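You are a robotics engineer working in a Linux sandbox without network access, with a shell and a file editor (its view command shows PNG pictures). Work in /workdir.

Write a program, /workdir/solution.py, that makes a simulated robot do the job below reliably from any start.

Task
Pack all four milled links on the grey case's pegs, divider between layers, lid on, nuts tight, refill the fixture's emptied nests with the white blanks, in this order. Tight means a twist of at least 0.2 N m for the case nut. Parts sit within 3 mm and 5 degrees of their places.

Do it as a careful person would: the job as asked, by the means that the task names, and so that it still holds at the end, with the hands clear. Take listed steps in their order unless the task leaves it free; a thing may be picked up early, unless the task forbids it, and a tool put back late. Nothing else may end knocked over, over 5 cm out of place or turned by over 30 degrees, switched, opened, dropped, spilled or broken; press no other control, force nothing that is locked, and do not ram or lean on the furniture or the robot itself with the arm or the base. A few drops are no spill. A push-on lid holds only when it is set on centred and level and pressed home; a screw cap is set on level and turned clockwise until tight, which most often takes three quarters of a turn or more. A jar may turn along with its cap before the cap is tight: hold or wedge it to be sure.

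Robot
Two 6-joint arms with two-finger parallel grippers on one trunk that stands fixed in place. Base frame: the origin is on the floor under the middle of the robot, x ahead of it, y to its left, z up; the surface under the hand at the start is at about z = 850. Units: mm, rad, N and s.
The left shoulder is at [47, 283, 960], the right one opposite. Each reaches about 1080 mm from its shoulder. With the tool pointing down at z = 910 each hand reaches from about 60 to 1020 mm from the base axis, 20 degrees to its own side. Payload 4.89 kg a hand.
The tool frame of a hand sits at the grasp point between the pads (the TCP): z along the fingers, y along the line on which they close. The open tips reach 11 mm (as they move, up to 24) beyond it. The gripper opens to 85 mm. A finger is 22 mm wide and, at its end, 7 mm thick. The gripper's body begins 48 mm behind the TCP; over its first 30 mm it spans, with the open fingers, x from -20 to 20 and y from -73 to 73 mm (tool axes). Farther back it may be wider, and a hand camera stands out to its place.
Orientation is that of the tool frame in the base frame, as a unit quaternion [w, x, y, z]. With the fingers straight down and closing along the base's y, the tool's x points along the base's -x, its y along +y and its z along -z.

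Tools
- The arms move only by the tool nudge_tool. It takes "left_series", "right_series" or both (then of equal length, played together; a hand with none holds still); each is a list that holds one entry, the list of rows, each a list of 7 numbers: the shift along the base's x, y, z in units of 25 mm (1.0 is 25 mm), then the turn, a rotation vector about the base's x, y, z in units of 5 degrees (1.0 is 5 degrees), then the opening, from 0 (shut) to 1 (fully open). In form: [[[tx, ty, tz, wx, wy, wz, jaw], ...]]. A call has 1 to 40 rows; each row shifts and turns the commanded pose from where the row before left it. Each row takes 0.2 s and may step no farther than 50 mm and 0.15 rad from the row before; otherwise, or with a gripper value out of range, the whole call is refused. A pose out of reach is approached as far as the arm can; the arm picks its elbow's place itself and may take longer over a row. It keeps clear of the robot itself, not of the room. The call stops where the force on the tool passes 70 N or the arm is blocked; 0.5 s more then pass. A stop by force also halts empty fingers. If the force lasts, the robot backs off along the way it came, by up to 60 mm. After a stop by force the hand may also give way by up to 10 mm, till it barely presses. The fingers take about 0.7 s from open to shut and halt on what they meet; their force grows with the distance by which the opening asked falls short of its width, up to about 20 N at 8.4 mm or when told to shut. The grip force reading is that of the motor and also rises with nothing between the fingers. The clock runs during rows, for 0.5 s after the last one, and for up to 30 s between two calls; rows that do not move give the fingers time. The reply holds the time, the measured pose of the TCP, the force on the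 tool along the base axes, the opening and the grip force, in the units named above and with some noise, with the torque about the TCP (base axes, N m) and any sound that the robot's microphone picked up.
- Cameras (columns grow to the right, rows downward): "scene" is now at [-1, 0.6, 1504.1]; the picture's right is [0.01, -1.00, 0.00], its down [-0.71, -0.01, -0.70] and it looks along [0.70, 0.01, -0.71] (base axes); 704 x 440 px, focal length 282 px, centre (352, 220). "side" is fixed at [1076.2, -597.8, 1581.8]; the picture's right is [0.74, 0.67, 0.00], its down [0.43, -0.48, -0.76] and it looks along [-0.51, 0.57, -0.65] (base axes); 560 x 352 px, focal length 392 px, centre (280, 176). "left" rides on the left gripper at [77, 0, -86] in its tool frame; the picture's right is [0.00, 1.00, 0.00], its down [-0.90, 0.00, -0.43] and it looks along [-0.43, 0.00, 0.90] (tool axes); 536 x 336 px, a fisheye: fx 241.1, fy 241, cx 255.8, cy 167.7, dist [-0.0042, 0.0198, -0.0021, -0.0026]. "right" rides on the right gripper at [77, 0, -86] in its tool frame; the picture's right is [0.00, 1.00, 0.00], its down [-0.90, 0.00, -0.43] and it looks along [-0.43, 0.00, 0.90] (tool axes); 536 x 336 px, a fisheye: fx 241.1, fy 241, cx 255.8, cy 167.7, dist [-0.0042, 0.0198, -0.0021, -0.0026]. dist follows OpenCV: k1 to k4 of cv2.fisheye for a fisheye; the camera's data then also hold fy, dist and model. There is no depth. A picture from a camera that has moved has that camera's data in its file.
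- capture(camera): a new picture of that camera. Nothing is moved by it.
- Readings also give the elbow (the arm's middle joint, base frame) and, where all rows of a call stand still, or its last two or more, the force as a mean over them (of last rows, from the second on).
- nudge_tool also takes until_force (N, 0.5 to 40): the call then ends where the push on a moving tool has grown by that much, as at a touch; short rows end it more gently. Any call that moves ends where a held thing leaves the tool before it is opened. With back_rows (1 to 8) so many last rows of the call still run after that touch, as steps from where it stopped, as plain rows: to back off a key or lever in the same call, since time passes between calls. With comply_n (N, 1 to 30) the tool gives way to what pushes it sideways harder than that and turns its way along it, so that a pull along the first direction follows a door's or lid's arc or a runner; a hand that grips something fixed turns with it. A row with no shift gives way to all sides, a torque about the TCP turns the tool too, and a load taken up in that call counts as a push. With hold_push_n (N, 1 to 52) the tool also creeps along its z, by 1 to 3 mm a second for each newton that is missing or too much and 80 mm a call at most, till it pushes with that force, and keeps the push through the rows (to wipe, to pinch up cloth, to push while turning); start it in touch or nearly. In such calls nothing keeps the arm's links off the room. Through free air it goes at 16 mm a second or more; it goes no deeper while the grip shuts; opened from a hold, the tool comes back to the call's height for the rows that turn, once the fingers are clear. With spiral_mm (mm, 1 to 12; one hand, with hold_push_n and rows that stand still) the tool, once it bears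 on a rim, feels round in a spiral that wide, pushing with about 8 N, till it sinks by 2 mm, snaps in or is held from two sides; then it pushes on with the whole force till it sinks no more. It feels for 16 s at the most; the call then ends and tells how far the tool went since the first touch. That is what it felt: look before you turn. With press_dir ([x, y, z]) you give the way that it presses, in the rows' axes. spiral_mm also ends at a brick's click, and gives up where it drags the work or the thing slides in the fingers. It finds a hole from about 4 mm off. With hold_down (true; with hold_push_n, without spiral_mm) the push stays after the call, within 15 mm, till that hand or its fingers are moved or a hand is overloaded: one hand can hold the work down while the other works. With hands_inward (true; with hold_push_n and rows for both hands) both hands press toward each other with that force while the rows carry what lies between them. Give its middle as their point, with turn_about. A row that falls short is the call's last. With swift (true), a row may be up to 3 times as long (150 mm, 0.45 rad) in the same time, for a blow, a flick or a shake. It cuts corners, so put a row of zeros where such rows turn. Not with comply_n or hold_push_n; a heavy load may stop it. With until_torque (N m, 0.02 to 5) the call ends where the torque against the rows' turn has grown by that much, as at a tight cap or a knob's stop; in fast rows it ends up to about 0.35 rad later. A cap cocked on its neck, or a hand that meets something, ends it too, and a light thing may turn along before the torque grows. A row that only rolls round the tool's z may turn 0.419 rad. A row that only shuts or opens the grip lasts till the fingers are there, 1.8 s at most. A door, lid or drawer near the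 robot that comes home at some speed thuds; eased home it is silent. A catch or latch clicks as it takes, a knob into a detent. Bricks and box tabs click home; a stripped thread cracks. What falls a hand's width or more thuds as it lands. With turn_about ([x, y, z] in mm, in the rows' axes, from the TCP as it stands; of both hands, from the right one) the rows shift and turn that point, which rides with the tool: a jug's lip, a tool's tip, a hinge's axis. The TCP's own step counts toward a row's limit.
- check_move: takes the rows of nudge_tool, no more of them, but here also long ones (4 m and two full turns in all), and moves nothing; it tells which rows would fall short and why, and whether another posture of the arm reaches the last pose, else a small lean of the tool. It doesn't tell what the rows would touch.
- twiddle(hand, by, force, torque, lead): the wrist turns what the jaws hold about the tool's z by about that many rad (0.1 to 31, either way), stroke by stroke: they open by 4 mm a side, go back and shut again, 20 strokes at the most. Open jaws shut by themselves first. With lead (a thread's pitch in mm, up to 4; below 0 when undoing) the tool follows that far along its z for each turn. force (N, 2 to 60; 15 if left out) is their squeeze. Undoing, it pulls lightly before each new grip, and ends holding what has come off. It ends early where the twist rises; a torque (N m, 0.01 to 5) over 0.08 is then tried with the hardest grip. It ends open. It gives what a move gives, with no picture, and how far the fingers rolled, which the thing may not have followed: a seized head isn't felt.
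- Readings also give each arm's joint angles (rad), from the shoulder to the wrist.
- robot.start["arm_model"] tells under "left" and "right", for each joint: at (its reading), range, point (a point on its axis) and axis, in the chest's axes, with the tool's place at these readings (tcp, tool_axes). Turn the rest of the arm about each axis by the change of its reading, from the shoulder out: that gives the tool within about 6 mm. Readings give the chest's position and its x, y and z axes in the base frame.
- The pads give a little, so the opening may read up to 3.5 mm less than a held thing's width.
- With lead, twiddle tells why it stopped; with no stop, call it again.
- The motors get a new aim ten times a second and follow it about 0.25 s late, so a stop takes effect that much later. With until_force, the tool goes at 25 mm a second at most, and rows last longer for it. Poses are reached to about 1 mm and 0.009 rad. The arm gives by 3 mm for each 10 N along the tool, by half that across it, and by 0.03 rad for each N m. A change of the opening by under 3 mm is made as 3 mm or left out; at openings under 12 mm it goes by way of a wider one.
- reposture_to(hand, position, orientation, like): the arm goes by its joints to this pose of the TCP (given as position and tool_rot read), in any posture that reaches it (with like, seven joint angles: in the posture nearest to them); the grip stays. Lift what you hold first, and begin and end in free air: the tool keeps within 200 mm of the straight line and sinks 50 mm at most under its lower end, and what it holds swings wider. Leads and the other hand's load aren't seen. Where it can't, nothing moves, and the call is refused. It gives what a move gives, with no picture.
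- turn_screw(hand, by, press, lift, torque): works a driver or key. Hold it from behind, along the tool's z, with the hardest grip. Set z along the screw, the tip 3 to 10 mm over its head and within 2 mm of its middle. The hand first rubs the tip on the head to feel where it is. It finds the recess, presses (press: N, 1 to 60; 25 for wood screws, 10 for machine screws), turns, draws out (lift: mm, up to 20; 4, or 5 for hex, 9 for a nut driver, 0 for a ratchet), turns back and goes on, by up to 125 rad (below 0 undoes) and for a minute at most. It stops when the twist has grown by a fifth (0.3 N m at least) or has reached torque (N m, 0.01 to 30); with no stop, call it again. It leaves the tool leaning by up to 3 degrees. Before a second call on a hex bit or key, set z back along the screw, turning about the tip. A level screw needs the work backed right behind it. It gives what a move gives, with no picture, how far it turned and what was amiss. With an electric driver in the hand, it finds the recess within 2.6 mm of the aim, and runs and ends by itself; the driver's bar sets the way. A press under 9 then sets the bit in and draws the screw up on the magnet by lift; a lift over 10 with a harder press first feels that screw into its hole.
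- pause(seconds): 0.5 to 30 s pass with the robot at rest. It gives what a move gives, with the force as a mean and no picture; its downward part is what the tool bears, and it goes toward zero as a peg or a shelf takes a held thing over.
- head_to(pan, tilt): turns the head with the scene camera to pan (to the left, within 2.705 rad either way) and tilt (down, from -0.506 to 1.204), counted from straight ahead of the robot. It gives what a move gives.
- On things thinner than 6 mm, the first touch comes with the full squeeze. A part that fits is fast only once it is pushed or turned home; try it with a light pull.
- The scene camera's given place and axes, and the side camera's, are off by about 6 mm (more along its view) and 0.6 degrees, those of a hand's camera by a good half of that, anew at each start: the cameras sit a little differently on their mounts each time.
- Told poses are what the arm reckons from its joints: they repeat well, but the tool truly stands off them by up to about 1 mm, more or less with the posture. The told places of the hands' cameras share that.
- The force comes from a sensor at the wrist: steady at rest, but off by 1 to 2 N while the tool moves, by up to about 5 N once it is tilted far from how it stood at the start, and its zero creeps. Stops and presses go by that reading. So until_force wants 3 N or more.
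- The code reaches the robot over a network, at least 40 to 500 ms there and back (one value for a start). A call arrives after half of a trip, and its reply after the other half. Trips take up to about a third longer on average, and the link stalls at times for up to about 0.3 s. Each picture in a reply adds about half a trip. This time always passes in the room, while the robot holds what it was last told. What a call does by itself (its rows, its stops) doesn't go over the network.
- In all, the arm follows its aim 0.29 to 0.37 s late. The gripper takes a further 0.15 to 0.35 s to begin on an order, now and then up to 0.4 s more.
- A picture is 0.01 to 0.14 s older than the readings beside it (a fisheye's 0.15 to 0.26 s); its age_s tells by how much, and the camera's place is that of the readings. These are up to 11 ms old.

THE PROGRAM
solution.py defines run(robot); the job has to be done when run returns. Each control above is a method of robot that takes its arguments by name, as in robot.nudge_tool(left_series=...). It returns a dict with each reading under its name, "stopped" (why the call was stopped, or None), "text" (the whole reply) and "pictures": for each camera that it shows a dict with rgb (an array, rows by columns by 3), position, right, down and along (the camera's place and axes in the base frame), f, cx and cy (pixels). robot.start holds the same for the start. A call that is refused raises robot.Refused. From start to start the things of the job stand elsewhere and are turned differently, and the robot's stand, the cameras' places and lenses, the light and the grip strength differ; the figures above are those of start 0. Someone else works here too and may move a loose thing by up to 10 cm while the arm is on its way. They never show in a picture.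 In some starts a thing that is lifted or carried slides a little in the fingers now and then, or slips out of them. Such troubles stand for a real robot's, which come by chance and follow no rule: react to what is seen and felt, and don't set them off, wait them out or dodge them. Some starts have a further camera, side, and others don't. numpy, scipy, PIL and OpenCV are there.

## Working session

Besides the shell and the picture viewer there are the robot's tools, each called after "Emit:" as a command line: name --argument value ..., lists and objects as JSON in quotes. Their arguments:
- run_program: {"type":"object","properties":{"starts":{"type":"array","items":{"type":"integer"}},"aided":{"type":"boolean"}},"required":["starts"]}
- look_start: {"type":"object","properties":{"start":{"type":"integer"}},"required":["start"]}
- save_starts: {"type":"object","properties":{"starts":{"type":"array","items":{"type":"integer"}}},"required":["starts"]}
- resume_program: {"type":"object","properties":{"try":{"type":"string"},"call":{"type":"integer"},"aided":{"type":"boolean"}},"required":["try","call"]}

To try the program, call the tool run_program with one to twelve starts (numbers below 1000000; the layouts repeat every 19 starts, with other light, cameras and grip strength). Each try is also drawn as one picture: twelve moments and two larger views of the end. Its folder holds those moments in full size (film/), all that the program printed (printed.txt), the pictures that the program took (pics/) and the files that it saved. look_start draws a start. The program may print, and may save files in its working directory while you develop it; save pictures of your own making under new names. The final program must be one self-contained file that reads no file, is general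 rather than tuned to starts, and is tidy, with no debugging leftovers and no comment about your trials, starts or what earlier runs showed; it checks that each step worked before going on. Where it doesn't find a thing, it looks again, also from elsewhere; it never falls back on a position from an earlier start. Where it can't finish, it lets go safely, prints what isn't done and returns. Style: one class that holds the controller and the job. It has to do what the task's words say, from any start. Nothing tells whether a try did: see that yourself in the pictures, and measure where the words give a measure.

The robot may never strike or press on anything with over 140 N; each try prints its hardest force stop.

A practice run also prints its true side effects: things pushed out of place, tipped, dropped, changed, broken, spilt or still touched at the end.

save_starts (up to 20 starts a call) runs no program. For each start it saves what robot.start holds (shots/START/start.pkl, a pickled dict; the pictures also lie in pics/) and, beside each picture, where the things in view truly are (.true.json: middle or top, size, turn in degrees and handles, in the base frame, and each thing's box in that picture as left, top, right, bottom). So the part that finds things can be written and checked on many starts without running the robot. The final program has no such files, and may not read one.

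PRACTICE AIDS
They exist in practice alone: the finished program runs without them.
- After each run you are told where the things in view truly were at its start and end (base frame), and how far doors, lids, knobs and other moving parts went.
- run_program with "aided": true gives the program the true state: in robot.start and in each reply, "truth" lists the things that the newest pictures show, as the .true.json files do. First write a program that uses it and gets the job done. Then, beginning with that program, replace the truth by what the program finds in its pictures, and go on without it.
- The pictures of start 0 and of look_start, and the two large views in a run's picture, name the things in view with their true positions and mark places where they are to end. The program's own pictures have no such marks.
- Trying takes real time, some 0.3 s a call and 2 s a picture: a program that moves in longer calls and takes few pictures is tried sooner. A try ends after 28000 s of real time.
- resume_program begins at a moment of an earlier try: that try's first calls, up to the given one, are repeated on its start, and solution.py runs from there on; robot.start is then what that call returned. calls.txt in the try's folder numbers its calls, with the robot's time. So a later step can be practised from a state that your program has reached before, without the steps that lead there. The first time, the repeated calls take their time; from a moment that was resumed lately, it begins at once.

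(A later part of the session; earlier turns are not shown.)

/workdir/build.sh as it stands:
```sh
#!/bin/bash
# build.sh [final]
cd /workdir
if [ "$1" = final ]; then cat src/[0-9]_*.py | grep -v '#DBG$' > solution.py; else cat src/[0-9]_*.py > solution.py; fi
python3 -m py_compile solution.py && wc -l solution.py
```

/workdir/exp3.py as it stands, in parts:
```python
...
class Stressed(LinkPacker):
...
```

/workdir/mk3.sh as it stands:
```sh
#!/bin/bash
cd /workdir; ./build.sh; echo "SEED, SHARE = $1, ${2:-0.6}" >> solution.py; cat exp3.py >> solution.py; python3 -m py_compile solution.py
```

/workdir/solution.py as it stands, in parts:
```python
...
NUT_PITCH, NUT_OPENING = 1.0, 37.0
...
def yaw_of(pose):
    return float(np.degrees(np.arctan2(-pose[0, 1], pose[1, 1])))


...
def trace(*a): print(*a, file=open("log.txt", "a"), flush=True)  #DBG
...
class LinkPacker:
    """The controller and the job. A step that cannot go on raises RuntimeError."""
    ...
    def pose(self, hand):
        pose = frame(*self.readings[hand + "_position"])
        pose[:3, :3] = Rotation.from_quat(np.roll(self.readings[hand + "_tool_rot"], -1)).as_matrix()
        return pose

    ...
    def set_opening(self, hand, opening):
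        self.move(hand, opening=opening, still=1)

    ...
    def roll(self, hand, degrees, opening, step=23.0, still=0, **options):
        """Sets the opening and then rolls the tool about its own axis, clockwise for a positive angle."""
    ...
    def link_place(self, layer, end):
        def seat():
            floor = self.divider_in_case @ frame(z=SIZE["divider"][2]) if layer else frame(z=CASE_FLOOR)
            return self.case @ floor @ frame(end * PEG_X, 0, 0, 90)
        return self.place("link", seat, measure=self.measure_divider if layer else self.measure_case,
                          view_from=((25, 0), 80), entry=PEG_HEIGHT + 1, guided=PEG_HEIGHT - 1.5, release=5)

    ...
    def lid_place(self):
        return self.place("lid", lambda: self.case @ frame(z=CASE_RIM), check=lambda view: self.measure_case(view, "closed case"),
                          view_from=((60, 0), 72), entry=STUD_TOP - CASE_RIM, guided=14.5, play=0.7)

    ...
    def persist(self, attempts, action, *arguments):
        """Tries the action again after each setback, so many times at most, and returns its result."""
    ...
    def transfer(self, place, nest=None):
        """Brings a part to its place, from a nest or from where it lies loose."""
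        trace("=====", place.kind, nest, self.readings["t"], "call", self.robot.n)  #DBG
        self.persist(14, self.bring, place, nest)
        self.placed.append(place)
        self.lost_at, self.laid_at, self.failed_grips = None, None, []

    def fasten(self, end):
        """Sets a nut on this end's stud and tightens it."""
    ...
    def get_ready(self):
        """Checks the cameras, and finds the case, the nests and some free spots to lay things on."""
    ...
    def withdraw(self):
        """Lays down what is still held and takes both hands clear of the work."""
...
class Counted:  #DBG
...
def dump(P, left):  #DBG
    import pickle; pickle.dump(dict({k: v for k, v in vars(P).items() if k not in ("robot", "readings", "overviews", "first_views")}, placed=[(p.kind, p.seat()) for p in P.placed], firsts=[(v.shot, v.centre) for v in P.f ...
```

Emit:
run_program --starts '[118,120,121,122,123,124,125,126,127,128,129,130]'

```text
start 118: the program ran to its end; ended at 671 s after 339 calls; force stops 0; side effects: none; picture: runs/027_start118/film.png
truly, at the start (base frame, mm): milled link middle [856.0, 101.0, 935.0], turned 0.0 degrees; milled link middle [856.0, 457.0, 935.0], turned 0.0 degrees; milled link middle [688.0, -350.0, 862.0], turned -2.0 degrees; milled link middle [756.0, -350.0, 862.0], turned 3.0 degrees; case divider middle [564.0, 135.0, 860.0], turned 106.0 degrees; case lid middle [483.0, -186.0, 861.0], turned 100.0 degrees; case nut middle [506.0, 18.0, 858.0], turned -30.0 degrees; case nut middle [572.0, 3.0, 858.0], turned -16.0 degrees; white blank middle [553.0, 268.0, 858.0], turned 86.0 degrees; white blank middle [563.0, 330.0, 858.0], turned 96.0 degrees; aluminium blank middle [688.0, -180.0, 862.0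], turned 2.0 degrees; link case middle [705.0, -25.0, 879.0], turned 0.0 degrees; aluminium blank middle [756.0, -177.0, 862.0], turned -3.0 degrees; tray for blanks middle [795.0, -180.0, 861.0], turned 0.0 degrees; aluminium blank middle [824.0, -180.0, 862.0], turned 1.0 degrees
truly, at the end (base frame, mm): milled link middle [737.0, -25.0, 881.0], turned -1.0 degrees; milled link middle [679.0, -25.0, 881.0], turned 179.0 degrees; milled link middle [679.0, -25.0, 862.0], turned -1.0 degrees; milled link middle [737.0, -25.0, 862.0], turned -1.0 degrees; case divider middle [708.0, -25.0, 880.0], turned 179.0 degrees; case lid middle [708.0, -25.0, 904.0], turned -1.0 degrees; case nut middle [626.0, -24.0, 905.0], turned 46.0 degrees; case nut middle [790.0, -26.0, 905.0], turned -118.0 degrees; white blank middle [856.0, 457.0, 935.0], turned 0.0 degrees; white blank middle [856.0, 101.0, 935.0], turned -180.0 degrees
truly, parts that move: vise screw turns from 0 (shut) to 1080 (open) degrees: 0 at the start, 0 to 0 on the way, 0 at the end; sliding jaw slides from -1 (shut) to 12 (open) mm: 0.1 at the start, 0.1 to 0.1 on the way, 0.1 at the end; spindle guard turns from 0 (shut) to 100 (open) degrees: 0 at the start, 0 to 0 on the way, 0 at the end; near left ball plunger slides from 0 (shut) to 2 (open) mm: -0 at the start, -0 to -0 on the way, -0 at the end
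The job is done.

start 120: the program ran to its end; ended at 780 s after 354 calls; force stops 0; side effects: none; picture: runs/027_start120/film.png
truly, at the start (base frame, mm): milled link middle [906.0, 151.0, 935.0], turned 0.0 degrees; milled link middle [906.0, 507.0, 935.0], turned 0.0 degrees; milled link middle [738.0, -300.0, 862.0], turned -2.0 degrees; milled link middle [806.0, -300.0, 862.0], turned 3.0 degrees; case divider middle [622.0, 182.0, 860.0], turned 90.0 degrees; case lid middle [613.0, -175.0, 861.0], turned 91.0 degrees; case nut middle [586.0, -34.0, 858.0], turned -4.0 degrees; case nut middle [608.0, 27.0, 858.0], turned -46.0 degrees; white blank middle [606.0, 302.0, 858.0], turned 106.0 degrees; white blank middle [598.0, 378.0, 858.0], turned 92.0 degrees; aluminium blank middle [738.0, -130.0, 862.0], turned 2.0 degrees; four-nest fixture middle [916.0, 335.0, 922.0], turned 0.0 degrees; link case middle [755.0, 25.0, 879.0], turned 0.0 degrees
truly, at the end (base frame, mm): milled link middle [785.0, 26.0, 881.0], turned 0.0 degrees; milled link middle [728.0, 26.0, 881.0], turned -180.0 degrees; milled link middle [785.0, 26.0, 862.0], turned 0.0 degrees; milled link middle [727.0, 26.0, 862.0], turned 0.0 degrees; case divider middle [756.0, 26.0, 880.0], turned -180.0 degrees; case lid middle [757.0, 26.0, 904.0], turned 0.0 degrees; case nut middle [675.0, 26.0, 905.0], turned 73.0 degrees; case nut middle [839.0, 26.0, 905.0], turned 31.0 degrees; white blank middle [906.0, 151.0, 935.0], turned -180.0 degrees; white blank middle [906.0, 507.0, 935.0], turned 0.0 degrees
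truly, parts that move: sliding jaw slides from -1 (shut) to 12 (open) mm: 0.1 at the start, 0.1 to 0.1 on the way, 0.1 at the end; spindle guard turns from 0 (shut) to 100 (open) degrees: 0 at the start, 0 to 0 on the way, 0 at the end; spindle turns from 0 (shut) to 360 (open) degrees: 0 at the start, 0 to 0 on the way, 0 at the end; near left ball plunger slides from 0 (shut) to 2 (open) mm: -0 at the start, -0 to 0.2 on the way, 0.1 at the end; far left ball plunger slides from 0 (shut) to 2 (open) mm: -0 at the start, -0 to 0.2 on the way, 0.1 at the end
The job is done.

start 121: the program ran to its end; ended at 776 s after 358 calls; force stops 0; side effects: none; picture: runs/027_start121/film.png
truly, at the start (base frame, mm): milled link middle [806.0, 1.0, 935.0], turned 0.0 degrees; milled link middle [806.0, 357.0, 935.0], turned 0.0 degrees; milled link middle [638.0, -450.0, 862.0], turned -2.0 degrees; milled link middle [706.0, -450.0, 862.0], turned 3.0 degrees; case divider middle [512.0, 28.0, 860.0], turned 96.0 degrees; case lid middle [412.0, -255.0, 861.0], turned 97.0 degrees; case nut middle [415.0, -85.0, 858.0], turned 4.0 degrees; case nut middle [462.0, -114.0, 858.0], turned 22.0 degrees; white blank middle [469.0, 153.0, 858.0], turned 107.0 degrees; white blank middle [512.0, 255.0, 858.0], turned 116.0 degrees; aluminium blank middle [638.0, -280.0, 862.0], turned 2.0 degrees; link case middle [655.0, -125.0, 879.0], turned 0.0 degrees; aluminium blank middle [706.0, -277.0, 862.0], turned -3.0 degrees; tray for blanks middle [745.0, -280.0, 861.0], turned 0.0 degrees; four-nest fixture middle [816.0, 185.0, 922.0], turned 0.0 degrees; aluminium blank middle [774.0, -280.0, 862.0], turned 1.0 degrees
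truly, at the end (base frame, mm): milled link middle [685.0, -126.0, 881.0], turned -2.0 degrees; milled link middle [627.0, -125.0, 881.0], turned 178.0 degrees; milled link middle [627.0, -125.0, 862.0], turned -1.0 degrees; milled link middle [685.0, -126.0, 862.0], turned -2.0 degrees; case divider middle [656.0, -125.0, 880.0], turned -2.0 degrees; case lid middle [657.0, -126.0, 904.0], turned -2.0 degrees; case nut middle [738.0, -128.0, 905.0], turned -99.0 degrees; case nut middle [574.0, -123.0, 905.0], turned 99.0 degrees; white blank middle [806.0, 357.0, 935.0], turned 0.0 degrees; white blank middle [806.0, 1.0, 935.0], turned 180.0 degrees; aluminium blank middle [638.0, -280.0, 862.0], turned 2.0 degrees
truly, parts that move: vise screw turns from 0 (shut) to 1080 (open) degrees: 0 at the start, 0 to 0 on the way, 0 at the end; sliding jaw slides from -1 (shut) to 12 (open) mm: 0.1 at the start, 0.1 to 0.1 on the way, 0.1 at the end; near left ball plunger slides from 0 (shut) to 2 (open) mm: -0 at the start, -0 to -0 on the way, -0 at the end
The job is done.

start 122: the program ran to its end; ended at 818 s after 345 calls; force stops 0; side effects: none; picture: runs/027_start122/film.png
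truly, at the start (base frame, mm): milled link middle [856.0, 1.0, 935.0], turned 0.0 degrees; milled link middle [856.0, 357.0, 935.0], turned 0.0 degrees; milled link middle [688.0, -450.0, 862.0], turned -2.0 degrees; milled link middle [756.0, -450.0, 862.0], turned 3.0 degrees; case divider middle [532.0, 20.0, 860.0], turned 93.0 degrees; case lid middle [534.0, -307.0, 861.0], turned 88.0 degrees; case nut middle [493.0, -145.0, 858.0], turned 17.0 degrees; case nut middle [574.0, -95.0, 858.0], turned -7.0 degrees; white blank middle [573.0, 138.0, 858.0], turned 81.0 degrees; white blank middle [510.0, 217.0, 858.0], turned 65.0 degrees
truly, at the end (base frame, mm): milled link middle [737.0, -125.0, 881.0], turned -1.0 degrees; milled link middle [679.0, -124.0, 881.0], turned 179.0 degrees; milled link middle [736.0, -125.0, 862.0], turned -1.0 degrees; milled link middle [678.0, -124.0, 862.0], turned -1.0 degrees; case divider middle [708.0, -125.0, 880.0], turned -1.0 degrees; case lid middle [708.0, -125.0, 904.0], turned 0.0 degrees; case nut middle [789.0, -125.0, 905.0], turned -85.0 degrees; case nut middle [625.0, -124.0, 905.0], turned 71.0 degrees; white blank middle [856.0, 1.0, 935.0], turned 180.0 degrees; white blank middle [856.0, 357.0, 935.0], turned 0.0 degrees; aluminium blank middle [688.0, -280.0, 862.0], turned 2.0 degrees
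truly, parts that move: vise screw turns from 0 (shut) to 1080 (open) degrees: 0 at the start, 0 to 0 on the way, 0 at the end; sliding jaw slides from -1 (shut) to 12 (open) mm: 0.1 at the start, 0.1 to 0.1 on the way, 0.1 at the end; spindle guard turns from 0 (shut) to 100 (open) degrees: 0 at the start, 0 to 0 on the way, 0 at the end; near left ball plunger slides from 0 (shut) to 2 (open) mm: -0 at the start, -0 to -0 on the way, -0 at the end
The job is done.

start 123: the program ran to its end; ended at 652 s after 332 calls; force stops 0; side effects: none; picture: runs/027_start123/film.png
truly, at the start (base frame, mm): milled link middle [856.0, 51.0, 935.0], turned 0.0 degrees; milled link middle [856.0, 407.0, 935.0], turned 0.0 degrees; milled link middle [688.0, -400.0, 862.0], turned -2.0 degrees; milled link middle [756.0, -400.0, 862.0], turned 3.0 degrees; case divider middle [543.0, 70.0, 860.0], turned 84.0 degrees; case lid middle [497.0, -237.0, 861.0], turned 68.0 degrees; case nut middle [477.0, -46.0, 858.0], turned -17.0 degrees; case nut middle [530.0, -94.0, 858.0], turned 17.0 degrees; white blank middle [557.0, 202.0, 858.0], turned 93.0 degrees; white blank middle [520.0, 282.0, 858.0], turned 54.0 degrees; aluminium blank middle [688.0, -230.0, 862.0], turned 2.0 degrees; spindle guard middle [756.0, 598.0, 1343.0], turned to 0.0 degrees (shut 0.0, open 100.0); four-nest fixture middle [866.0, 235.0, 922.0], turned 0.0 degrees; aluminium blank middle [756.0, -227.0, 862.0], turned -3.0 degrees; link case middle [705.0, -75.0, 879.0], turned 0.0 degrees; aluminium blank middle [915.0, 407.0, 935.0], turned 0.0 degrees
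truly, at the end (base frame, mm): milled link middle [734.0, -76.0, 881.0], turned -1.0 degrees; milled link middle [676.0, -75.0, 881.0], turned 179.0 degrees; milled link middle [676.0, -75.0, 862.0], turned -1.0 degrees; milled link middle [734.0, -76.0, 862.0], turned -1.0 degrees; case divider middle [705.0, -75.0, 880.0], turned -1.0 degrees; case lid middle [705.0, -76.0, 904.0], turned -1.0 degrees; case nut middle [787.0, -77.0, 905.0], turned -119.0 degrees; case nut middle [623.0, -74.0, 905.0], turned 93.0 degrees; white blank middle [857.0, 51.0, 935.0], turned 180.0 degrees; white blank middle [856.0, 407.0, 935.0], turned 0.0 degrees
truly, parts that move: spindle guard turns from 0 (shut) to 100 (open) degrees: 0 at the start, 0 to 0 on the way, 0 at the end; vise screw turns from 0 (shut) to 1080 (open) degrees: 0 at the start, 0 to 0 on the way, 0 at the end; sliding jaw slides from -1 (shut) to 12 (open) mm: 0.1 at the start, 0.1 to 0.1 on the way, 0.1 at the end; near left ball plunger slides from 0 (shut) to 2 (open) mm: -0 at the start, -0 to -0 on the way, -0 at the end
The job is done.

start 124: the program ran to its end; ended at 651 s after 334 calls; force stops 0; side effects: none; picture: runs/027_start124/film.png
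truly, at the start (base frame, mm): milled link middle [806.0, 101.0, 935.0], turned 0.0 degrees; milled link middle [806.0, 457.0, 935.0], turned 0.0 degrees; milled link middle [638.0, -350.0, 862.0], turned -2.0 degrees; milled link middle [706.0, -350.0, 862.0], turned 3.0 degrees; case divider middle [516.0, 125.0, 860.0], turned 100.0 degrees; case lid middle [478.0, -215.0, 861.0], turned 89.0 degrees; case nut middle [477.0, -56.0, 858.0], turned -28.0 degrees; case nut middle [472.0, 11.0, 858.0], turned 105.0 degrees; white blank middle [500.0, 272.0, 858.0], turned 90.0 degrees; white blank middle [509.0, 361.0, 858.0], turned 71.0 degrees
truly, at the end (base frame, mm): milled link middle [683.0, -26.0, 881.0], turned -1.0 degrees; milled link middle [626.0, -26.0, 881.0], turned 180.0 degrees; milled link middle [626.0, -26.0, 862.0], turned 0.0 degrees; milled link middle [684.0, -26.0, 862.0], turned 0.0 degrees; case divider middle [654.0, -26.0, 880.0], turned 180.0 degrees; case lid middle [656.0, -27.0, 904.0], turned 0.0 degrees; case nut middle [737.0, -27.0, 905.0], turned -131.0 degrees; case nut middle [573.0, -26.0, 905.0], turned 168.0 degrees; white blank middle [806.0, 457.0, 935.0], turned 0.0 degrees; white blank middle [806.0, 101.0, 935.0], turned 180.0 degrees
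truly, parts that move: vise screw turns from 0 (shut) to 1080 (open) degrees: 0 at the start, 0 to 0 on the way, 0 at the end; sliding jaw slides from -1 (shut) to 12 (open) mm: 0.1 at the start, 0.1 to 0.1 on the way, 0.1 at the end; spindle guard turns from 0 (shut) to 100 (open) degrees: 0 at the start, 0 to 0 on the way, 0 at the end; near left ball plunger slides from 0 (shut) to 2 (open) mm: -0 at the start, -0 to -0 on the way, -0 at the end
The job is done.

start 125: the program ran to its end; ended at 696 s after 348 calls; force stops 0; side effects: none; picture: runs/027_start125/film.png
truly, at the start (base frame, mm): milled link middle [806.0, 101.0, 935.0], turned 0.0 degrees; milled link middle [806.0, 457.0, 935.0], turned 0.0 degrees; milled link middle [638.0, -350.0, 862.0], turned -2.0 degrees; milled link middle [706.0, -350.0, 862.0], turned 3.0 degrees; case divider middle [521.0, 119.0, 860.0], turned 94.0 degrees; case lid middle [495.0, -225.0, 861.0], turned 91.0 degrees; case nut middle [478.0, -48.0, 858.0], turned -30.0 degrees; case nut middle [457.0, 20.0, 858.0], turned -3.0 degrees; white blank middle [487.0, 249.0, 858.0], turned 85.0 degrees; white blank middle [465.0, 360.0, 858.0], turned -55.0 degrees; link case middle [655.0, -25.0, 879.0], turned 0.0 degrees; aluminium blank middle [638.0, -180.0, 862.0], turned 2.0 degrees; aluminium blank middle [706.0, -177.0, 862.0], turned -3.0 degrees; four-nest fixture middle [816.0, 285.0, 922.0], turned 0.0 degrees; tray for blanks middle [745.0, -180.0, 861.0], turned 0.0 degrees; aluminium blank middle [774.0, -180.0, 862.0], turned 1.0 degrees
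truly, at the end (base frame, mm): milled link middle [684.0, -24.0, 881.0], turned -1.0 degrees; milled link middle [626.0, -24.0, 881.0], turned 179.0 degrees; milled link middle [627.0, -24.0, 862.0], turned -1.0 degrees; milled link middle [685.0, -25.0, 862.0], turned 0.0 degrees; case divider middle [655.0, -24.0, 880.0], turned 179.0 degrees; case lid middle [657.0, -25.0, 904.0], turned -1.0 degrees; case nut middle [738.0, -26.0, 905.0], turned -131.0 degrees; case nut middle [574.0, -24.0, 905.0], turned 61.0 degrees; white blank middle [806.0, 101.0, 935.0], turned -180.0 degrees; white blank middle [806.0, 457.0, 935.0], turned 180.0 degrees
truly, parts that move: vise screw turns from 0 (shut) to 1080 (open) degrees: 0 at the start, 0 to 0 on the way, 0 at the end; sliding jaw slides from -1 (shut) to 12 (open) mm: 0.1 at the start, 0.1 to 0.1 on the way, 0.1 at the end; spindle guard turns from 0 (shut) to 100 (open) degrees: 0 at the start, 0 to 0 on the way, 0 at the end; near left ball plunger slides from 0 (shut) to 2 (open) mm: -0 at the start, -0 to -0 on the way, -0 at the end
The job is done.

start 126: the program ran to its end; ended at 699 s after 328 calls; force stops 0; side effects: none; picture: runs/027_start126/film.png
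truly, at the start (base frame, mm): milled link middle [856.0, 51.0, 935.0], turned 0.0 degrees; milled link middle [856.0, 407.0, 935.0], turned 0.0 degrees; milled link middle [688.0, -400.0, 862.0], turned -2.0 degrees; milled link middle [756.0, -400.0, 862.0], turned 3.0 degrees; case divider middle [562.0, 87.0, 860.0], turned 88.0 degrees; case lid middle [554.0, -288.0, 861.0], turned 79.0 degrees; case nut middle [534.0, -128.0, 858.0], turned 91.0 degrees; case nut middle [524.0, -68.0, 858.0], turned 29.0 degrees; white blank middle [557.0, 204.0, 858.0], turned -106.0 degrees; white blank middle [575.0, 293.0, 858.0], turned 76.0 degrees; aluminium blank middle [688.0, -230.0, 862.0], turned 2.0 degrees; link case middle [705.0, -75.0, 879.0], turned 0.0 degrees; aluminium blank middle [756.0, -227.0, 862.0], turned -3.0 degrees; tray for blanks middle [795.0, -230.0, 861.0], turned 0.0 degrees
truly, at the end (base frame, mm): milled link middle [735.0, -76.0, 881.0], turned -1.0 degrees; milled link middle [678.0, -76.0, 881.0], turned 179.0 degrees; milled link middle [677.0, -76.0, 862.0], turned 0.0 degrees; milled link middle [735.0, -77.0, 862.0], turned -1.0 degrees; case divider middle [706.0, -76.0, 880.0], turned 179.0 degrees; case lid middle [706.0, -77.0, 904.0], turned 0.0 degrees; case nut middle [624.0, -76.0, 905.0], turned 168.0 degrees; case nut middle [788.0, -77.0, 905.0], turned -43.0 degrees; white blank middle [856.0, 407.0, 935.0], turned 180.0 degrees; white blank middle [856.0, 51.0, 935.0], turned 180.0 degrees
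truly, parts that move: sliding jaw slides from -1 (shut) to 12 (open) mm: 0.1 at the start, 0.1 to 0.1 on the way, 0.1 at the end; spindle guard turns from 0 (shut) to 100 (open) degrees: 0 at the start, 0 to 0 on the way, 0 at the end; near left ball plunger slides from 0 (shut) to 2 (open) mm: -0 at the start, -0 to -0 on the way, -0 at the end
The job is done.

start 127: the program ran to its end; ended at 873 s after 384 calls; force stops 0; side effects: none; picture: runs/027_start127/film.png
truly, at the start (base frame, mm): milled link middle [806.0, -49.0, 935.0], turned 0.0 degrees; milled link middle [806.0, 307.0, 935.0], turned 0.0 degrees; milled link middle [638.0, -500.0, 862.0], turned -2.0 degrees; milled link middle [706.0, -500.0, 862.0], turned 3.0 degrees; case divider middle [501.0, -24.0, 860.0], turned 84.0 degrees; case lid middle [479.0, -355.0, 861.0], turned 126.0 degrees; case nut middle [493.0, -190.0, 858.0], turned -23.0 degrees; case nut middle [517.0, -140.0, 858.0], turned -18.0 degrees; white blank middle [492.0, 98.0, 858.0], turned 106.0 degrees; white blank middle [493.0, 221.0, 858.0], turned 99.0 degrees; aluminium blank middle [638.0, -330.0, 862.0], turned 2.0 degrees; link case middle [655.0, -175.0, 879.0], turned 0.0 degrees; aluminium blank middle [706.0, -327.0, 862.0], turned -3.0 degrees; tray for blanks middle [745.0, -330.0, 861.0], turned 0.0 degrees; four-nest fixture middle [816.0, 135.0, 922.0], turned 0.0 degrees; aluminium blank middle [774.0, -330.0, 862.0], turned 1.0 degrees
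truly, at the end (base frame, mm): milled link middle [686.0, -176.0, 881.0], turned 0.0 degrees; milled link middle [628.0, -175.0, 881.0], turned 180.0 degrees; milled link middle [627.0, -175.0, 862.0], turned 0.0 degrees; milled link middle [686.0, -175.0, 862.0], turned 0.0 degrees; case divider middle [657.0, -175.0, 880.0], turned 0.0 degrees; case lid middle [657.0, -175.0, 904.0], turned -180.0 degrees; case nut middle [739.0, -175.0, 905.0], turned -155.0 degrees; case nut middle [575.0, -175.0, 905.0], turned 59.0 degrees; white blank middle [806.0, -49.0, 935.0], turned -180.0 degrees; white blank middle [806.0, 307.0, 935.0], turned 0.0 degrees; aluminium blank middle [638.0, -330.0, 862.0], turned 2.0 degrees; aluminium blank middle [706.0, -327.0, 862.0], turned -3.0 degrees
truly, parts that move: vise screw turns from 0 (shut) to 1080 (open) degrees: 0 at the start, 0 to 0 on the way, 0 at the end; sliding jaw slides from -1 (shut) to 12 (open) mm: 0.1 at the start, 0.1 to 0.1 on the way, 0.1 at the end; near left ball plunger slides from 0 (shut) to 2 (open) mm: -0 at the start, -0 to -0 on the way, -0 at the end
Setback: the lid slipped out of the fingers.
The job is done.

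start 128: the program ran to its end; ended at 684 s after 341 calls; force stops 0; side effects: none; picture: runs/027_start128/film.png
truly, at the start (base frame, mm): milled link middle [856.0, 101.0, 935.0], turned 0.0 degrees; milled link middle [856.0, 457.0, 935.0], turned 0.0 degrees; milled link middle [688.0, -350.0, 862.0], turned -2.0 degrees; milled link middle [756.0, -350.0, 862.0], turned 3.0 degrees; case divider middle [546.0, 140.0, 860.0], turned 91.0 degrees; case lid middle [527.0, -186.0, 861.0], turned 98.0 degrees; case nut middle [561.0, -25.0, 858.0], turned -3.0 degrees; case nut middle [492.0, 24.0, 858.0], turned -116.0 degrees; white blank middle [511.0, 253.0, 858.0], turned 85.0 degrees; white blank middle [491.0, 323.0, 858.0], turned 78.0 degrees; spindle guard middle [756.0, 648.0, 1343.0], turned to 0.0 degrees (shut 0.0, open 100.0); aluminium blank middle [688.0, -180.0, 862.0], turned 2.0 degrees; link case middle [705.0, -25.0, 879.0], turned 0.0 degrees; aluminium blank middle [756.0, -177.0, 862.0], turned -3.0 degrees; aluminium blank middle [915.0, 457.0, 935.0], turned 0.0 degrees; four-nest fixture middle [866.0, 285.0, 922.0], turned 0.0 degrees
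truly, at the end (base frame, mm): milled link middle [736.0, -26.0, 881.0], turned -1.0 degrees; milled link middle [678.0, -25.0, 881.0], turned 179.0 degrees; milled link middle [677.0, -25.0, 862.0], turned -1.0 degrees; milled link middle [735.0, -26.0, 862.0], turned -1.0 degrees; case divider middle [707.0, -26.0, 880.0], turned 179.0 degrees; case lid middle [707.0, -26.0, 904.0], turned -1.0 degrees; case nut middle [624.0, -24.0, 905.0], turned 75.0 degrees; case nut middle [788.0, -27.0, 905.0], turned 141.0 degrees; white blank middle [856.0, 457.0, 935.0], turned 0.0 degrees; white blank middle [857.0, 101.0, 935.0], turned 180.0 degrees
truly, parts that move: spindle guard turns from 0 (shut) to 100 (open) degrees: 0 at the start, 0 to 0 on the way, 0 at the end; vise screw turns from 0 (shut) to 1080 (open) degrees: 0 at the start, 0 to 0 on the way, 0 at the end; sliding jaw slides from -1 (shut) to 12 (open) mm: 0.1 at the start, 0.1 to 0.1 on the way, 0.1 at the end; near left ball plunger slides from 0 (shut) to 2 (open) mm: -0 at the start, -0 to -0 on the way, -0 at the end
The job is done.

start 129: the program ran to its end; ended at 792 s after 348 calls; force stops 0; side effects: none; picture: runs/027_start129/film.png
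truly, at the start (base frame, mm): milled link middle [856.0, -49.0, 935.0], turned 0.0 degrees; milled link middle [856.0, 307.0, 935.0], turned 0.0 degrees; milled link middle [688.0, -500.0, 862.0], turned -2.0 degrees; milled link middle [756.0, -500.0, 862.0], turned 3.0 degrees; case divider middle [553.0, -12.0, 860.0], turned 92.0 degrees; case lid middle [437.0, -263.0, 861.0], turned 94.0 degrees; case nut middle [550.0, -198.0, 858.0], turned -6.0 degrees; case nut middle [512.0, -130.0, 858.0], turned -3.0 degrees; white blank middle [560.0, 101.0, 858.0], turned 82.0 degrees; white blank middle [554.0, 214.0, 858.0], turned 161.0 degrees; aluminium blank middle [688.0, -330.0, 862.0], turned 2.0 degrees; aluminium blank middle [756.0, -327.0, 862.0], turned -3.0 degrees; link case middle [705.0, -175.0, 879.0], turned 0.0 degrees; tray for blanks middle [795.0, -330.0, 861.0], turned 0.0 degrees; aluminium blank middle [824.0, -330.0, 862.0], turned 1.0 degrees; tray for milled parts middle [795.0, -500.0, 861.0], turned 0.0 degrees
truly, at the end (base frame, mm): milled link middle [736.0, -176.0, 881.0], turned -1.0 degrees; milled link middle [679.0, -175.0, 881.0], turned 179.0 degrees; milled link middle [735.0, -175.0, 862.0], turned -1.0 degrees; milled link middle [677.0, -174.0, 862.0], turned -1.0 degrees; case divider middle [707.0, -175.0, 880.0], turned -1.0 degrees; case lid middle [707.0, -174.0, 904.0], turned -1.0 degrees; case nut middle [624.0, -173.0, 905.0], turned 73.0 degrees; case nut middle [788.0, -176.0, 905.0], turned -130.0 degrees; white blank middle [856.0, 307.0, 935.0], turned 0.0 degrees; white blank middle [856.0, -49.0, 935.0], turned 180.0 degrees; aluminium blank middle [688.0, -330.0, 862.0], turned 2.0 degrees
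truly, parts that move: vise screw turns from 0 (shut) to 1080 (open) degrees: 0 at the start, 0 to 0 on the way, 0 at the end; sliding jaw slides from -1 (shut) to 12 (open) mm: 0.1 at the start, 0.1 to 0.1 on the way, 0.1 at the end; spindle guard turns from 0 (shut) to 100 (open) degrees: 0 at the start, 0 to 0 on the way, 0 at the end; near left ball plunger slides from 0 (shut) to 2 (open) mm: -0 at the start, -0 to -0 on the way, -0 at the end
The job is done.

start 130: the program ran to its end; ended at 680 s after 337 calls; force stops 0; side effects: none; picture: runs/027_start130/film.png
truly, at the start (base frame, mm): milled link middle [806.0, 101.0, 935.0], turned 0.0 degrees; milled link middle [806.0, 457.0, 935.0], turned 0.0 degrees; milled link middle [638.0, -350.0, 862.0], turned -2.0 degrees; milled link middle [706.0, -350.0, 862.0], turned 3.0 degrees; case divider middle [484.0, 121.0, 860.0], turned 92.0 degrees; case lid middle [476.0, -221.0, 861.0], turned 74.0 degrees; case nut middle [509.0, -68.0, 858.0], turned 9.0 degrees; case nut middle [512.0, 10.0, 858.0], turned 2.0 degrees; white blank middle [458.0, 251.0, 858.0], turned 79.0 degrees; white blank middle [515.0, 346.0, 858.0], turned 90.0 degrees; spindle guard middle [706.0, 648.0, 1343.0], turned to 0.0 degrees (shut 0.0, open 100.0); four-nest fixture middle [816.0, 285.0, 922.0], turned 0.0 degrees; aluminium blank middle [638.0, -180.0, 862.0], turned 2.0 degrees; aluminium blank middle [865.0, 457.0, 935.0], turned 0.0 degrees; link case middle [655.0, -25.0, 879.0], turned 0.0 degrees
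truly, at the end (base frame, mm): milled link middle [685.0, -26.0, 881.0], turned 0.0 degrees; milled link middle [627.0, -26.0, 881.0], turned 180.0 degrees; milled link middle [685.0, -26.0, 862.0], turned 0.0 degrees; milled link middle [626.0, -26.0, 862.0], turned 0.0 degrees; case divider middle [656.0, -26.0, 880.0], turned 180.0 degrees; case lid middle [656.0, -26.0, 904.0], turned 0.0 degrees; case nut middle [738.0, -26.0, 905.0], turned -92.0 degrees; case nut middle [574.0, -26.0, 905.0], turned 90.0 degrees; white blank middle [806.0, 101.0, 935.0], turned -180.0 degrees; white blank middle [806.0, 457.0, 935.0], turned 0.0 degrees
truly, parts that move: spindle guard turns from 0 (shut) to 100 (open) degrees: 0 at the start, 0 to 0 on the way, 0 at the end; vise screw turns from 0 (shut) to 1080 (open) degrees: 0 at the start, 0 to 0 on the way, 0 at the end; sliding jaw slides from -1 (shut) to 12 (open) mm: 0.1 at the start, 0.1 to 0.1 on the way, 0.1 at the end; near left ball plunger slides from 0 (shut) to 2 (open) mm: -0 at the start, -0 to -0 on the way, -0 at the end
The job is done.
```

```bash
cd /workdir && cat > exp7.py <<'E'

def true_yaw(P, hand):
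    return [(t["centre"][2], t.get("yaw")) for t in P.readings.get("truth", []) if t["name"] == "case nut" and np.hypot(*(t["centre"] - P.pose(hand)[:3, 3])[:2]) < 20]
class Probe(LinkPacker):
    def run_down(self, hand):
        for _ in range(8):
            self.roll(hand, yaw_of(self.aim[hand]) - 125, NUT_OPENING)
            self.roll(hand, 250, 0, until_torque=0.15)
        return True
    def pull_tight(self, hand):
        for torque in (0.1, 0.15, 0.2, 0.24, 0.28, 0.34, 0.42):
            for k in range(5 if torque < 0.12 else 2):
                self.roll(hand, yaw_of(self.aim[hand]) - 40.5, NUT_OPENING); free = self.readings[hand + "_torque"][2]
                self.set_opening(hand, 0); shut = self.readings[hand + "_torque"][2]
                s = self.roll(hand, 48, 0, step=1.25, until_torque=torque)
                trace("CURVE", torque, "free", free, "shut", shut, "grip", self.readings[hand + "_grasp_force"], "stop" if s else "none", round(yaw_of(self.pose(hand))), true_yaw(self, hand))
                if s: break
        return True
    def work(self):
        self.get_ready(); self.transfer(self.lid_place()); self.fasten(1); self.fasten(-1); self.withdraw()
def run(robot):
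    Probe(Counted(robot)).work()
E
./build.sh; cat exp7.py >> solution.py; python3 -m py_compile solution.py
```

```text
1488 solution.py
```

Emit:
run_program --starts '[108,127]' --aided true

```text
start 108: the program ran to its end; ended at 701 s after 259 calls; force stops 0; side effects: none; picture: runs/028_start108/film.png
truly, at the start (base frame, mm): milled link middle [806.0, -49.0, 935.0], turned 0.0 degrees; milled link middle [806.0, 307.0, 935.0], turned 0.0 degrees; milled link middle [638.0, -500.0, 862.0], turned -2.0 degrees; milled link middle [706.0, -500.0, 862.0], turned 3.0 degrees; case divider middle [501.0, -24.0, 860.0], turned 84.0 degrees; case lid middle [479.0, -355.0, 861.0], turned 126.0 degrees; case nut middle [493.0, -190.0, 858.0], turned -23.0 degrees; case nut middle [517.0, -140.0, 858.0], turned -18.0 degrees; white blank middle [492.0, 98.0, 858.0], turned 106.0 degrees; white blank middle [493.0, 221.0, 858.0], turned 99.0 degrees; aluminium blank middle [638.0, -330.0, 862.0], turned 2.0 degrees; link case middle [655.0, -175.0, 879.0], turned 0.0 degrees; aluminium blank middle [706.0, -327.0, 862.0], turned -3.0 degrees
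truly, at the end (base frame, mm): milled link middle [806.0, -49.0, 935.0], turned 0.0 degrees; milled link middle [806.0, 307.0, 935.0], turned 0.0 degrees; milled link middle [638.0, -500.0, 862.0], turned -2.0 degrees; milled link middle [706.0, -500.0, 862.0], turned 3.0 degrees; case divider middle [501.0, -24.0, 860.0], turned 84.0 degrees; case lid middle [657.0, -175.0, 904.0], turned -1.0 degrees; case nut middle [739.0, -177.0, 905.0], turned -155.0 degrees; case nut middle [576.0, -173.0, 905.0], turned 54.0 degrees; white blank middle [492.0, 98.0, 858.0], turned 106.0 degrees; white blank middle [493.0, 221.0, 858.0], turned 99.0 degrees; aluminium blank middle [638.0, -330.0, 862.0], turned 2.0 degrees; aluminium blank middle [706.0, -327.0, 862.0], turned -3.0 degrees
truly, parts that move: vise screw turns from 0 (shut) to 1080 (open) degrees: 0 at the start, 0 to 0 on the way, 0 at the end; sliding jaw slides from -1 (shut) to 12 (open) mm: 0.1 at the start, 0.1 to 0.1 on the way, 0.1 at the end

start 127: the program ran to its end; ended at 676 s after 250 calls; force stops 0; side effects: none; picture: runs/028_start127/film.png
truly, at the start (base frame, mm): milled link middle [806.0, -49.0, 935.0], turned 0.0 degrees; milled link middle [806.0, 307.0, 935.0], turned 0.0 degrees; milled link middle [638.0, -500.0, 862.0], turned -2.0 degrees; milled link middle [706.0, -500.0, 862.0], turned 3.0 degrees; case divider middle [501.0, -24.0, 860.0], turned 84.0 degrees; case lid middle [479.0, -355.0, 861.0], turned 126.0 degrees; case nut middle [493.0, -190.0, 858.0], turned -23.0 degrees; case nut middle [517.0, -140.0, 858.0], turned -18.0 degrees; white blank middle [492.0, 98.0, 858.0], turned 106.0 degrees; white blank middle [493.0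, 221.0, 858.0], turned 99.0 degrees; aluminium blank middle [638.0, -330.0, 862.0], turned 2.0 degrees; link case middle [655.0, -175.0, 879.0], turned 0.0 degrees; aluminium blank middle [706.0, -327.0, 862.0], turned -3.0 degrees; tray for blanks middle [745.0, -330.0, 861.0], turned 0.0 degrees; four-nest fixture middle [816.0, 135.0, 922.0], turned 0.0 degrees; aluminium blank middle [774.0, -330.0, 862.0], turned 1.0 degrees
truly, at the end (base frame, mm): milled link middle [806.0, -49.0, 935.0], turned 0.0 degrees; milled link middle [806.0, 307.0, 935.0], turned 0.0 degrees; milled link middle [638.0, -500.0, 862.0], turned -2.0 degrees; milled link middle [706.0, -500.0, 862.0], turned 3.0 degrees; case divider middle [501.0, -24.0, 860.0], turned 84.0 degrees; case lid middle [658.0, -175.0, 904.0], turned -2.0 degrees; case nut middle [740.0, -177.0, 905.0], turned -149.0 degrees; case nut middle [576.0, -172.0, 905.0], turned 58.0 degrees; white blank middle [492.0, 98.0, 858.0], turned 106.0 degrees; white blank middle [493.0, 221.0, 858.0], turned 99.0 degrees; aluminium blank middle [638.0, -330.0, 862.0], turned 2.0 degrees; aluminium blank middle [706.0, -327.0, 862.0], turned -3.0 degrees
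truly, parts that move: vise screw turns from 0 (shut) to 1080 (open) degrees: 0 at the start, 0 to 0 on the way, 0 at the end; sliding jaw slides from -1 (shut) to 12 (open) mm: 0.1 at the start, 0.1 to 0.1 on the way, 0.1 at the end
```

```bash
cd /workdir && grep -h "CURVE\|=====" runs/028_start108/log.txt; grep -h "CURVE\|=====" runs/028_start127/log.txt
```

```text
===== lid None 125.9 call 56
===== nut None 169.7 call 78
CURVE 0.1 free 0.0 shut 0.0 grip 21.0 none -7 [(905.0, -28.0)]
CURVE 0.1 free 0.01 shut 0.02 grip 21.0 none -7 [(905.0, -76.0)]
CURVE 0.1 free 0.0 shut 0.0 grip 20.5 none -7 [(905.0, -124.0)]
CURVE 0.1 free 0.0 shut 0.0 grip 21.3 stop 22 [(905.0, -143.0)]
CURVE 0.15 free 0.0 shut 0.01 grip 20.3 stop 37 [(905.0, -146.0)]
CURVE 0.2 free -0.01 shut 0.01 grip 21.1 stop 36 [(905.0, -150.0)]
CURVE 0.24 free -0.01 shut 0.03 grip 21.1 stop 40 [(905.0, -151.0)]
CURVE 0.28 free -0.02 shut 0.01 grip 21.1 stop 38 [(905.0, -152.0)]
CURVE 0.34 free 0.0 shut 0.04 grip 20.8 none -7 [(905.0, -154.0)]
CURVE 0.34 free -0.01 shut 0.01 grip 20.8 none -7 [(905.0, -154.0)]
CURVE 0.42 free -0.01 shut -0.01 grip 20.3 none -7 [(905.0, -154.0)]
CURVE 0.42 free 0.0 shut -0.01 grip 20.4 none -7 [(905.0, -154.0)]
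===== nut None 429.3 call 166
CURVE 0.1 free 0.0 shut -0.01 grip 20.7 none -7 [(905.0, -180.0)]
CURVE 0.1 free 0.0 shut 0.02 grip 20.8 none -7 [(905.0, 132.0)]
CURVE 0.1 free 0.02 shut 0.02 grip 20.7 none -7 [(905.0, 83.0)]
CURVE 0.1 free 0.01 shut 0.0 grip 20.6 stop 23 [(905.0, 66.0)]
CURVE 0.15 free 0.02 shut 0.02 grip 20.7 stop 36 [(905.0, 62.0)]
CURVE 0.2 free 0.02 shut 0.0 grip 21.0 stop 39 [(905.0, 60.0)]
CURVE 0.24 free 0.02 shut 0.01 grip 20.3 stop 40 [(905.0, 59.0)]
CURVE 0.28 free 0.01 shut 0.0 grip 20.9 stop 39 [(905.0, 57.0)]
CURVE 0.34 free 0.02 shut 0.03 grip 20.4 none -7 [(905.0, 55.0)]
CURVE 0.34 free 0.01 shut 0.01 grip 20.4 none -7 [(905.0, 54.0)]
CURVE 0.42 free 0.01 shut 0.01 grip 20.6 none -7 [(905.0, 54.0)]
CURVE 0.42 free 0.02 shut -0.01 grip 20.8 none -7 [(905.0, 54.0)]
===== lid None 121.7 call 55
===== nut None 167.3 call 79
CURVE 0.1 free -0.01 shut -0.01 grip 28.6 none -7 [(905.0, -21.0)]
CURVE 0.1 free -0.01 shut 0.0 grip 28.3 none -7 [(905.0, -69.0)]
CURVE 0.1 free -0.01 shut -0.01 grip 28.8 none -7 [(905.0, -115.0)]
CURVE 0.1 free 0.0 shut -0.01 grip 29.4 stop 22 [(905.0, -134.0)]
CURVE 0.15 free 0.0 shut -0.03 grip 29.0 stop 28 [(905.0, -137.0)]
CURVE 0.2 free -0.01 shut 0.0 grip 29.1 stop 22 [(905.0, -142.0)]
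CURVE 0.24 free 0.0 shut 0.01 grip 28.7 stop 20 [(905.0, -143.0)]
CURVE 0.28 free -0.01 shut 0.0 grip 28.9 stop 19 [(905.0, -144.0)]
CURVE 0.34 free -0.02 shut -0.01 grip 29.2 stop 16 [(905.0, -146.0)]
CURVE 0.42 free 0.0 shut 0.02 grip 28.9 none -7 [(905.0, -148.0)]
CURVE 0.42 free -0.02 shut 0.01 grip 28.3 none -7 [(905.0, -148.0)]
===== nut None 419.1 call 165
CURVE 0.1 free 0.01 shut 0.03 grip 29.3 none -7 [(905.0, -171.0)]
CURVE 0.1 free 0.02 shut 0.01 grip 28.4 none -7 [(905.0, 140.0)]
CURVE 0.1 free 0.0 shut 0.02 grip 28.8 none -7 [(905.0, 95.0)]
CURVE 0.1 free -0.01 shut 0.0 grip 28.8 stop 19 [(905.0, 72.0)]
CURVE 0.15 free -0.01 shut 0.01 grip 28.9 stop 38 [(905.0, 70.0)]
CURVE 0.2 free 0.0 shut 0.0 grip 28.3 stop 21 [(905.0, 66.0)]
CURVE 0.24 free 0.01 shut 0.03 grip 28.4 stop 38 [(905.0, 65.0)]
CURVE 0.28 free 0.01 shut 0.03 grip 28.5 stop 16 [(905.0, 63.0)]
CURVE 0.34 free 0.01 shut -0.03 grip 29.2 stop 14 [(905.0, 62.0)]
CURVE 0.42 free 0.02 shut 0.01 grip 28.9 none -7 [(905.0, 58.0)]
CURVE 0.42 free 0.02 shut 0.04 grip 29.4 none -7 [(905.0, 58.0)]
```

```bash
cd /workdir && cat > exp5.py <<'E'
def work(self):
    try:
        self.persist(3, self.get_ready); dump(self, 10)
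    except RuntimeError as e: print("FAILED ready", e); return
    for k, (end, nest) in enumerate(((1, "left nest"), (-1, "right nest"))):
        try:
            self.transfer(self.link_place(0, end), nest); print("OK", nest)
        except RuntimeError as e:
            print("FAILED", nest); self.lost_at, self.laid_at, self.failed_grips = None, None, []
        dump(self, 9 - k)
    self.withdraw()
Stressed.work = work
Stressed.persist = lambda self, n, *a: LinkPacker.persist(self, min(n, 7), *a)
E
./mk3.sh 11 1.0; cat exp5.py >> solution.py; python3 -m py_compile solution.py
```

```text
1488 solution.py
```

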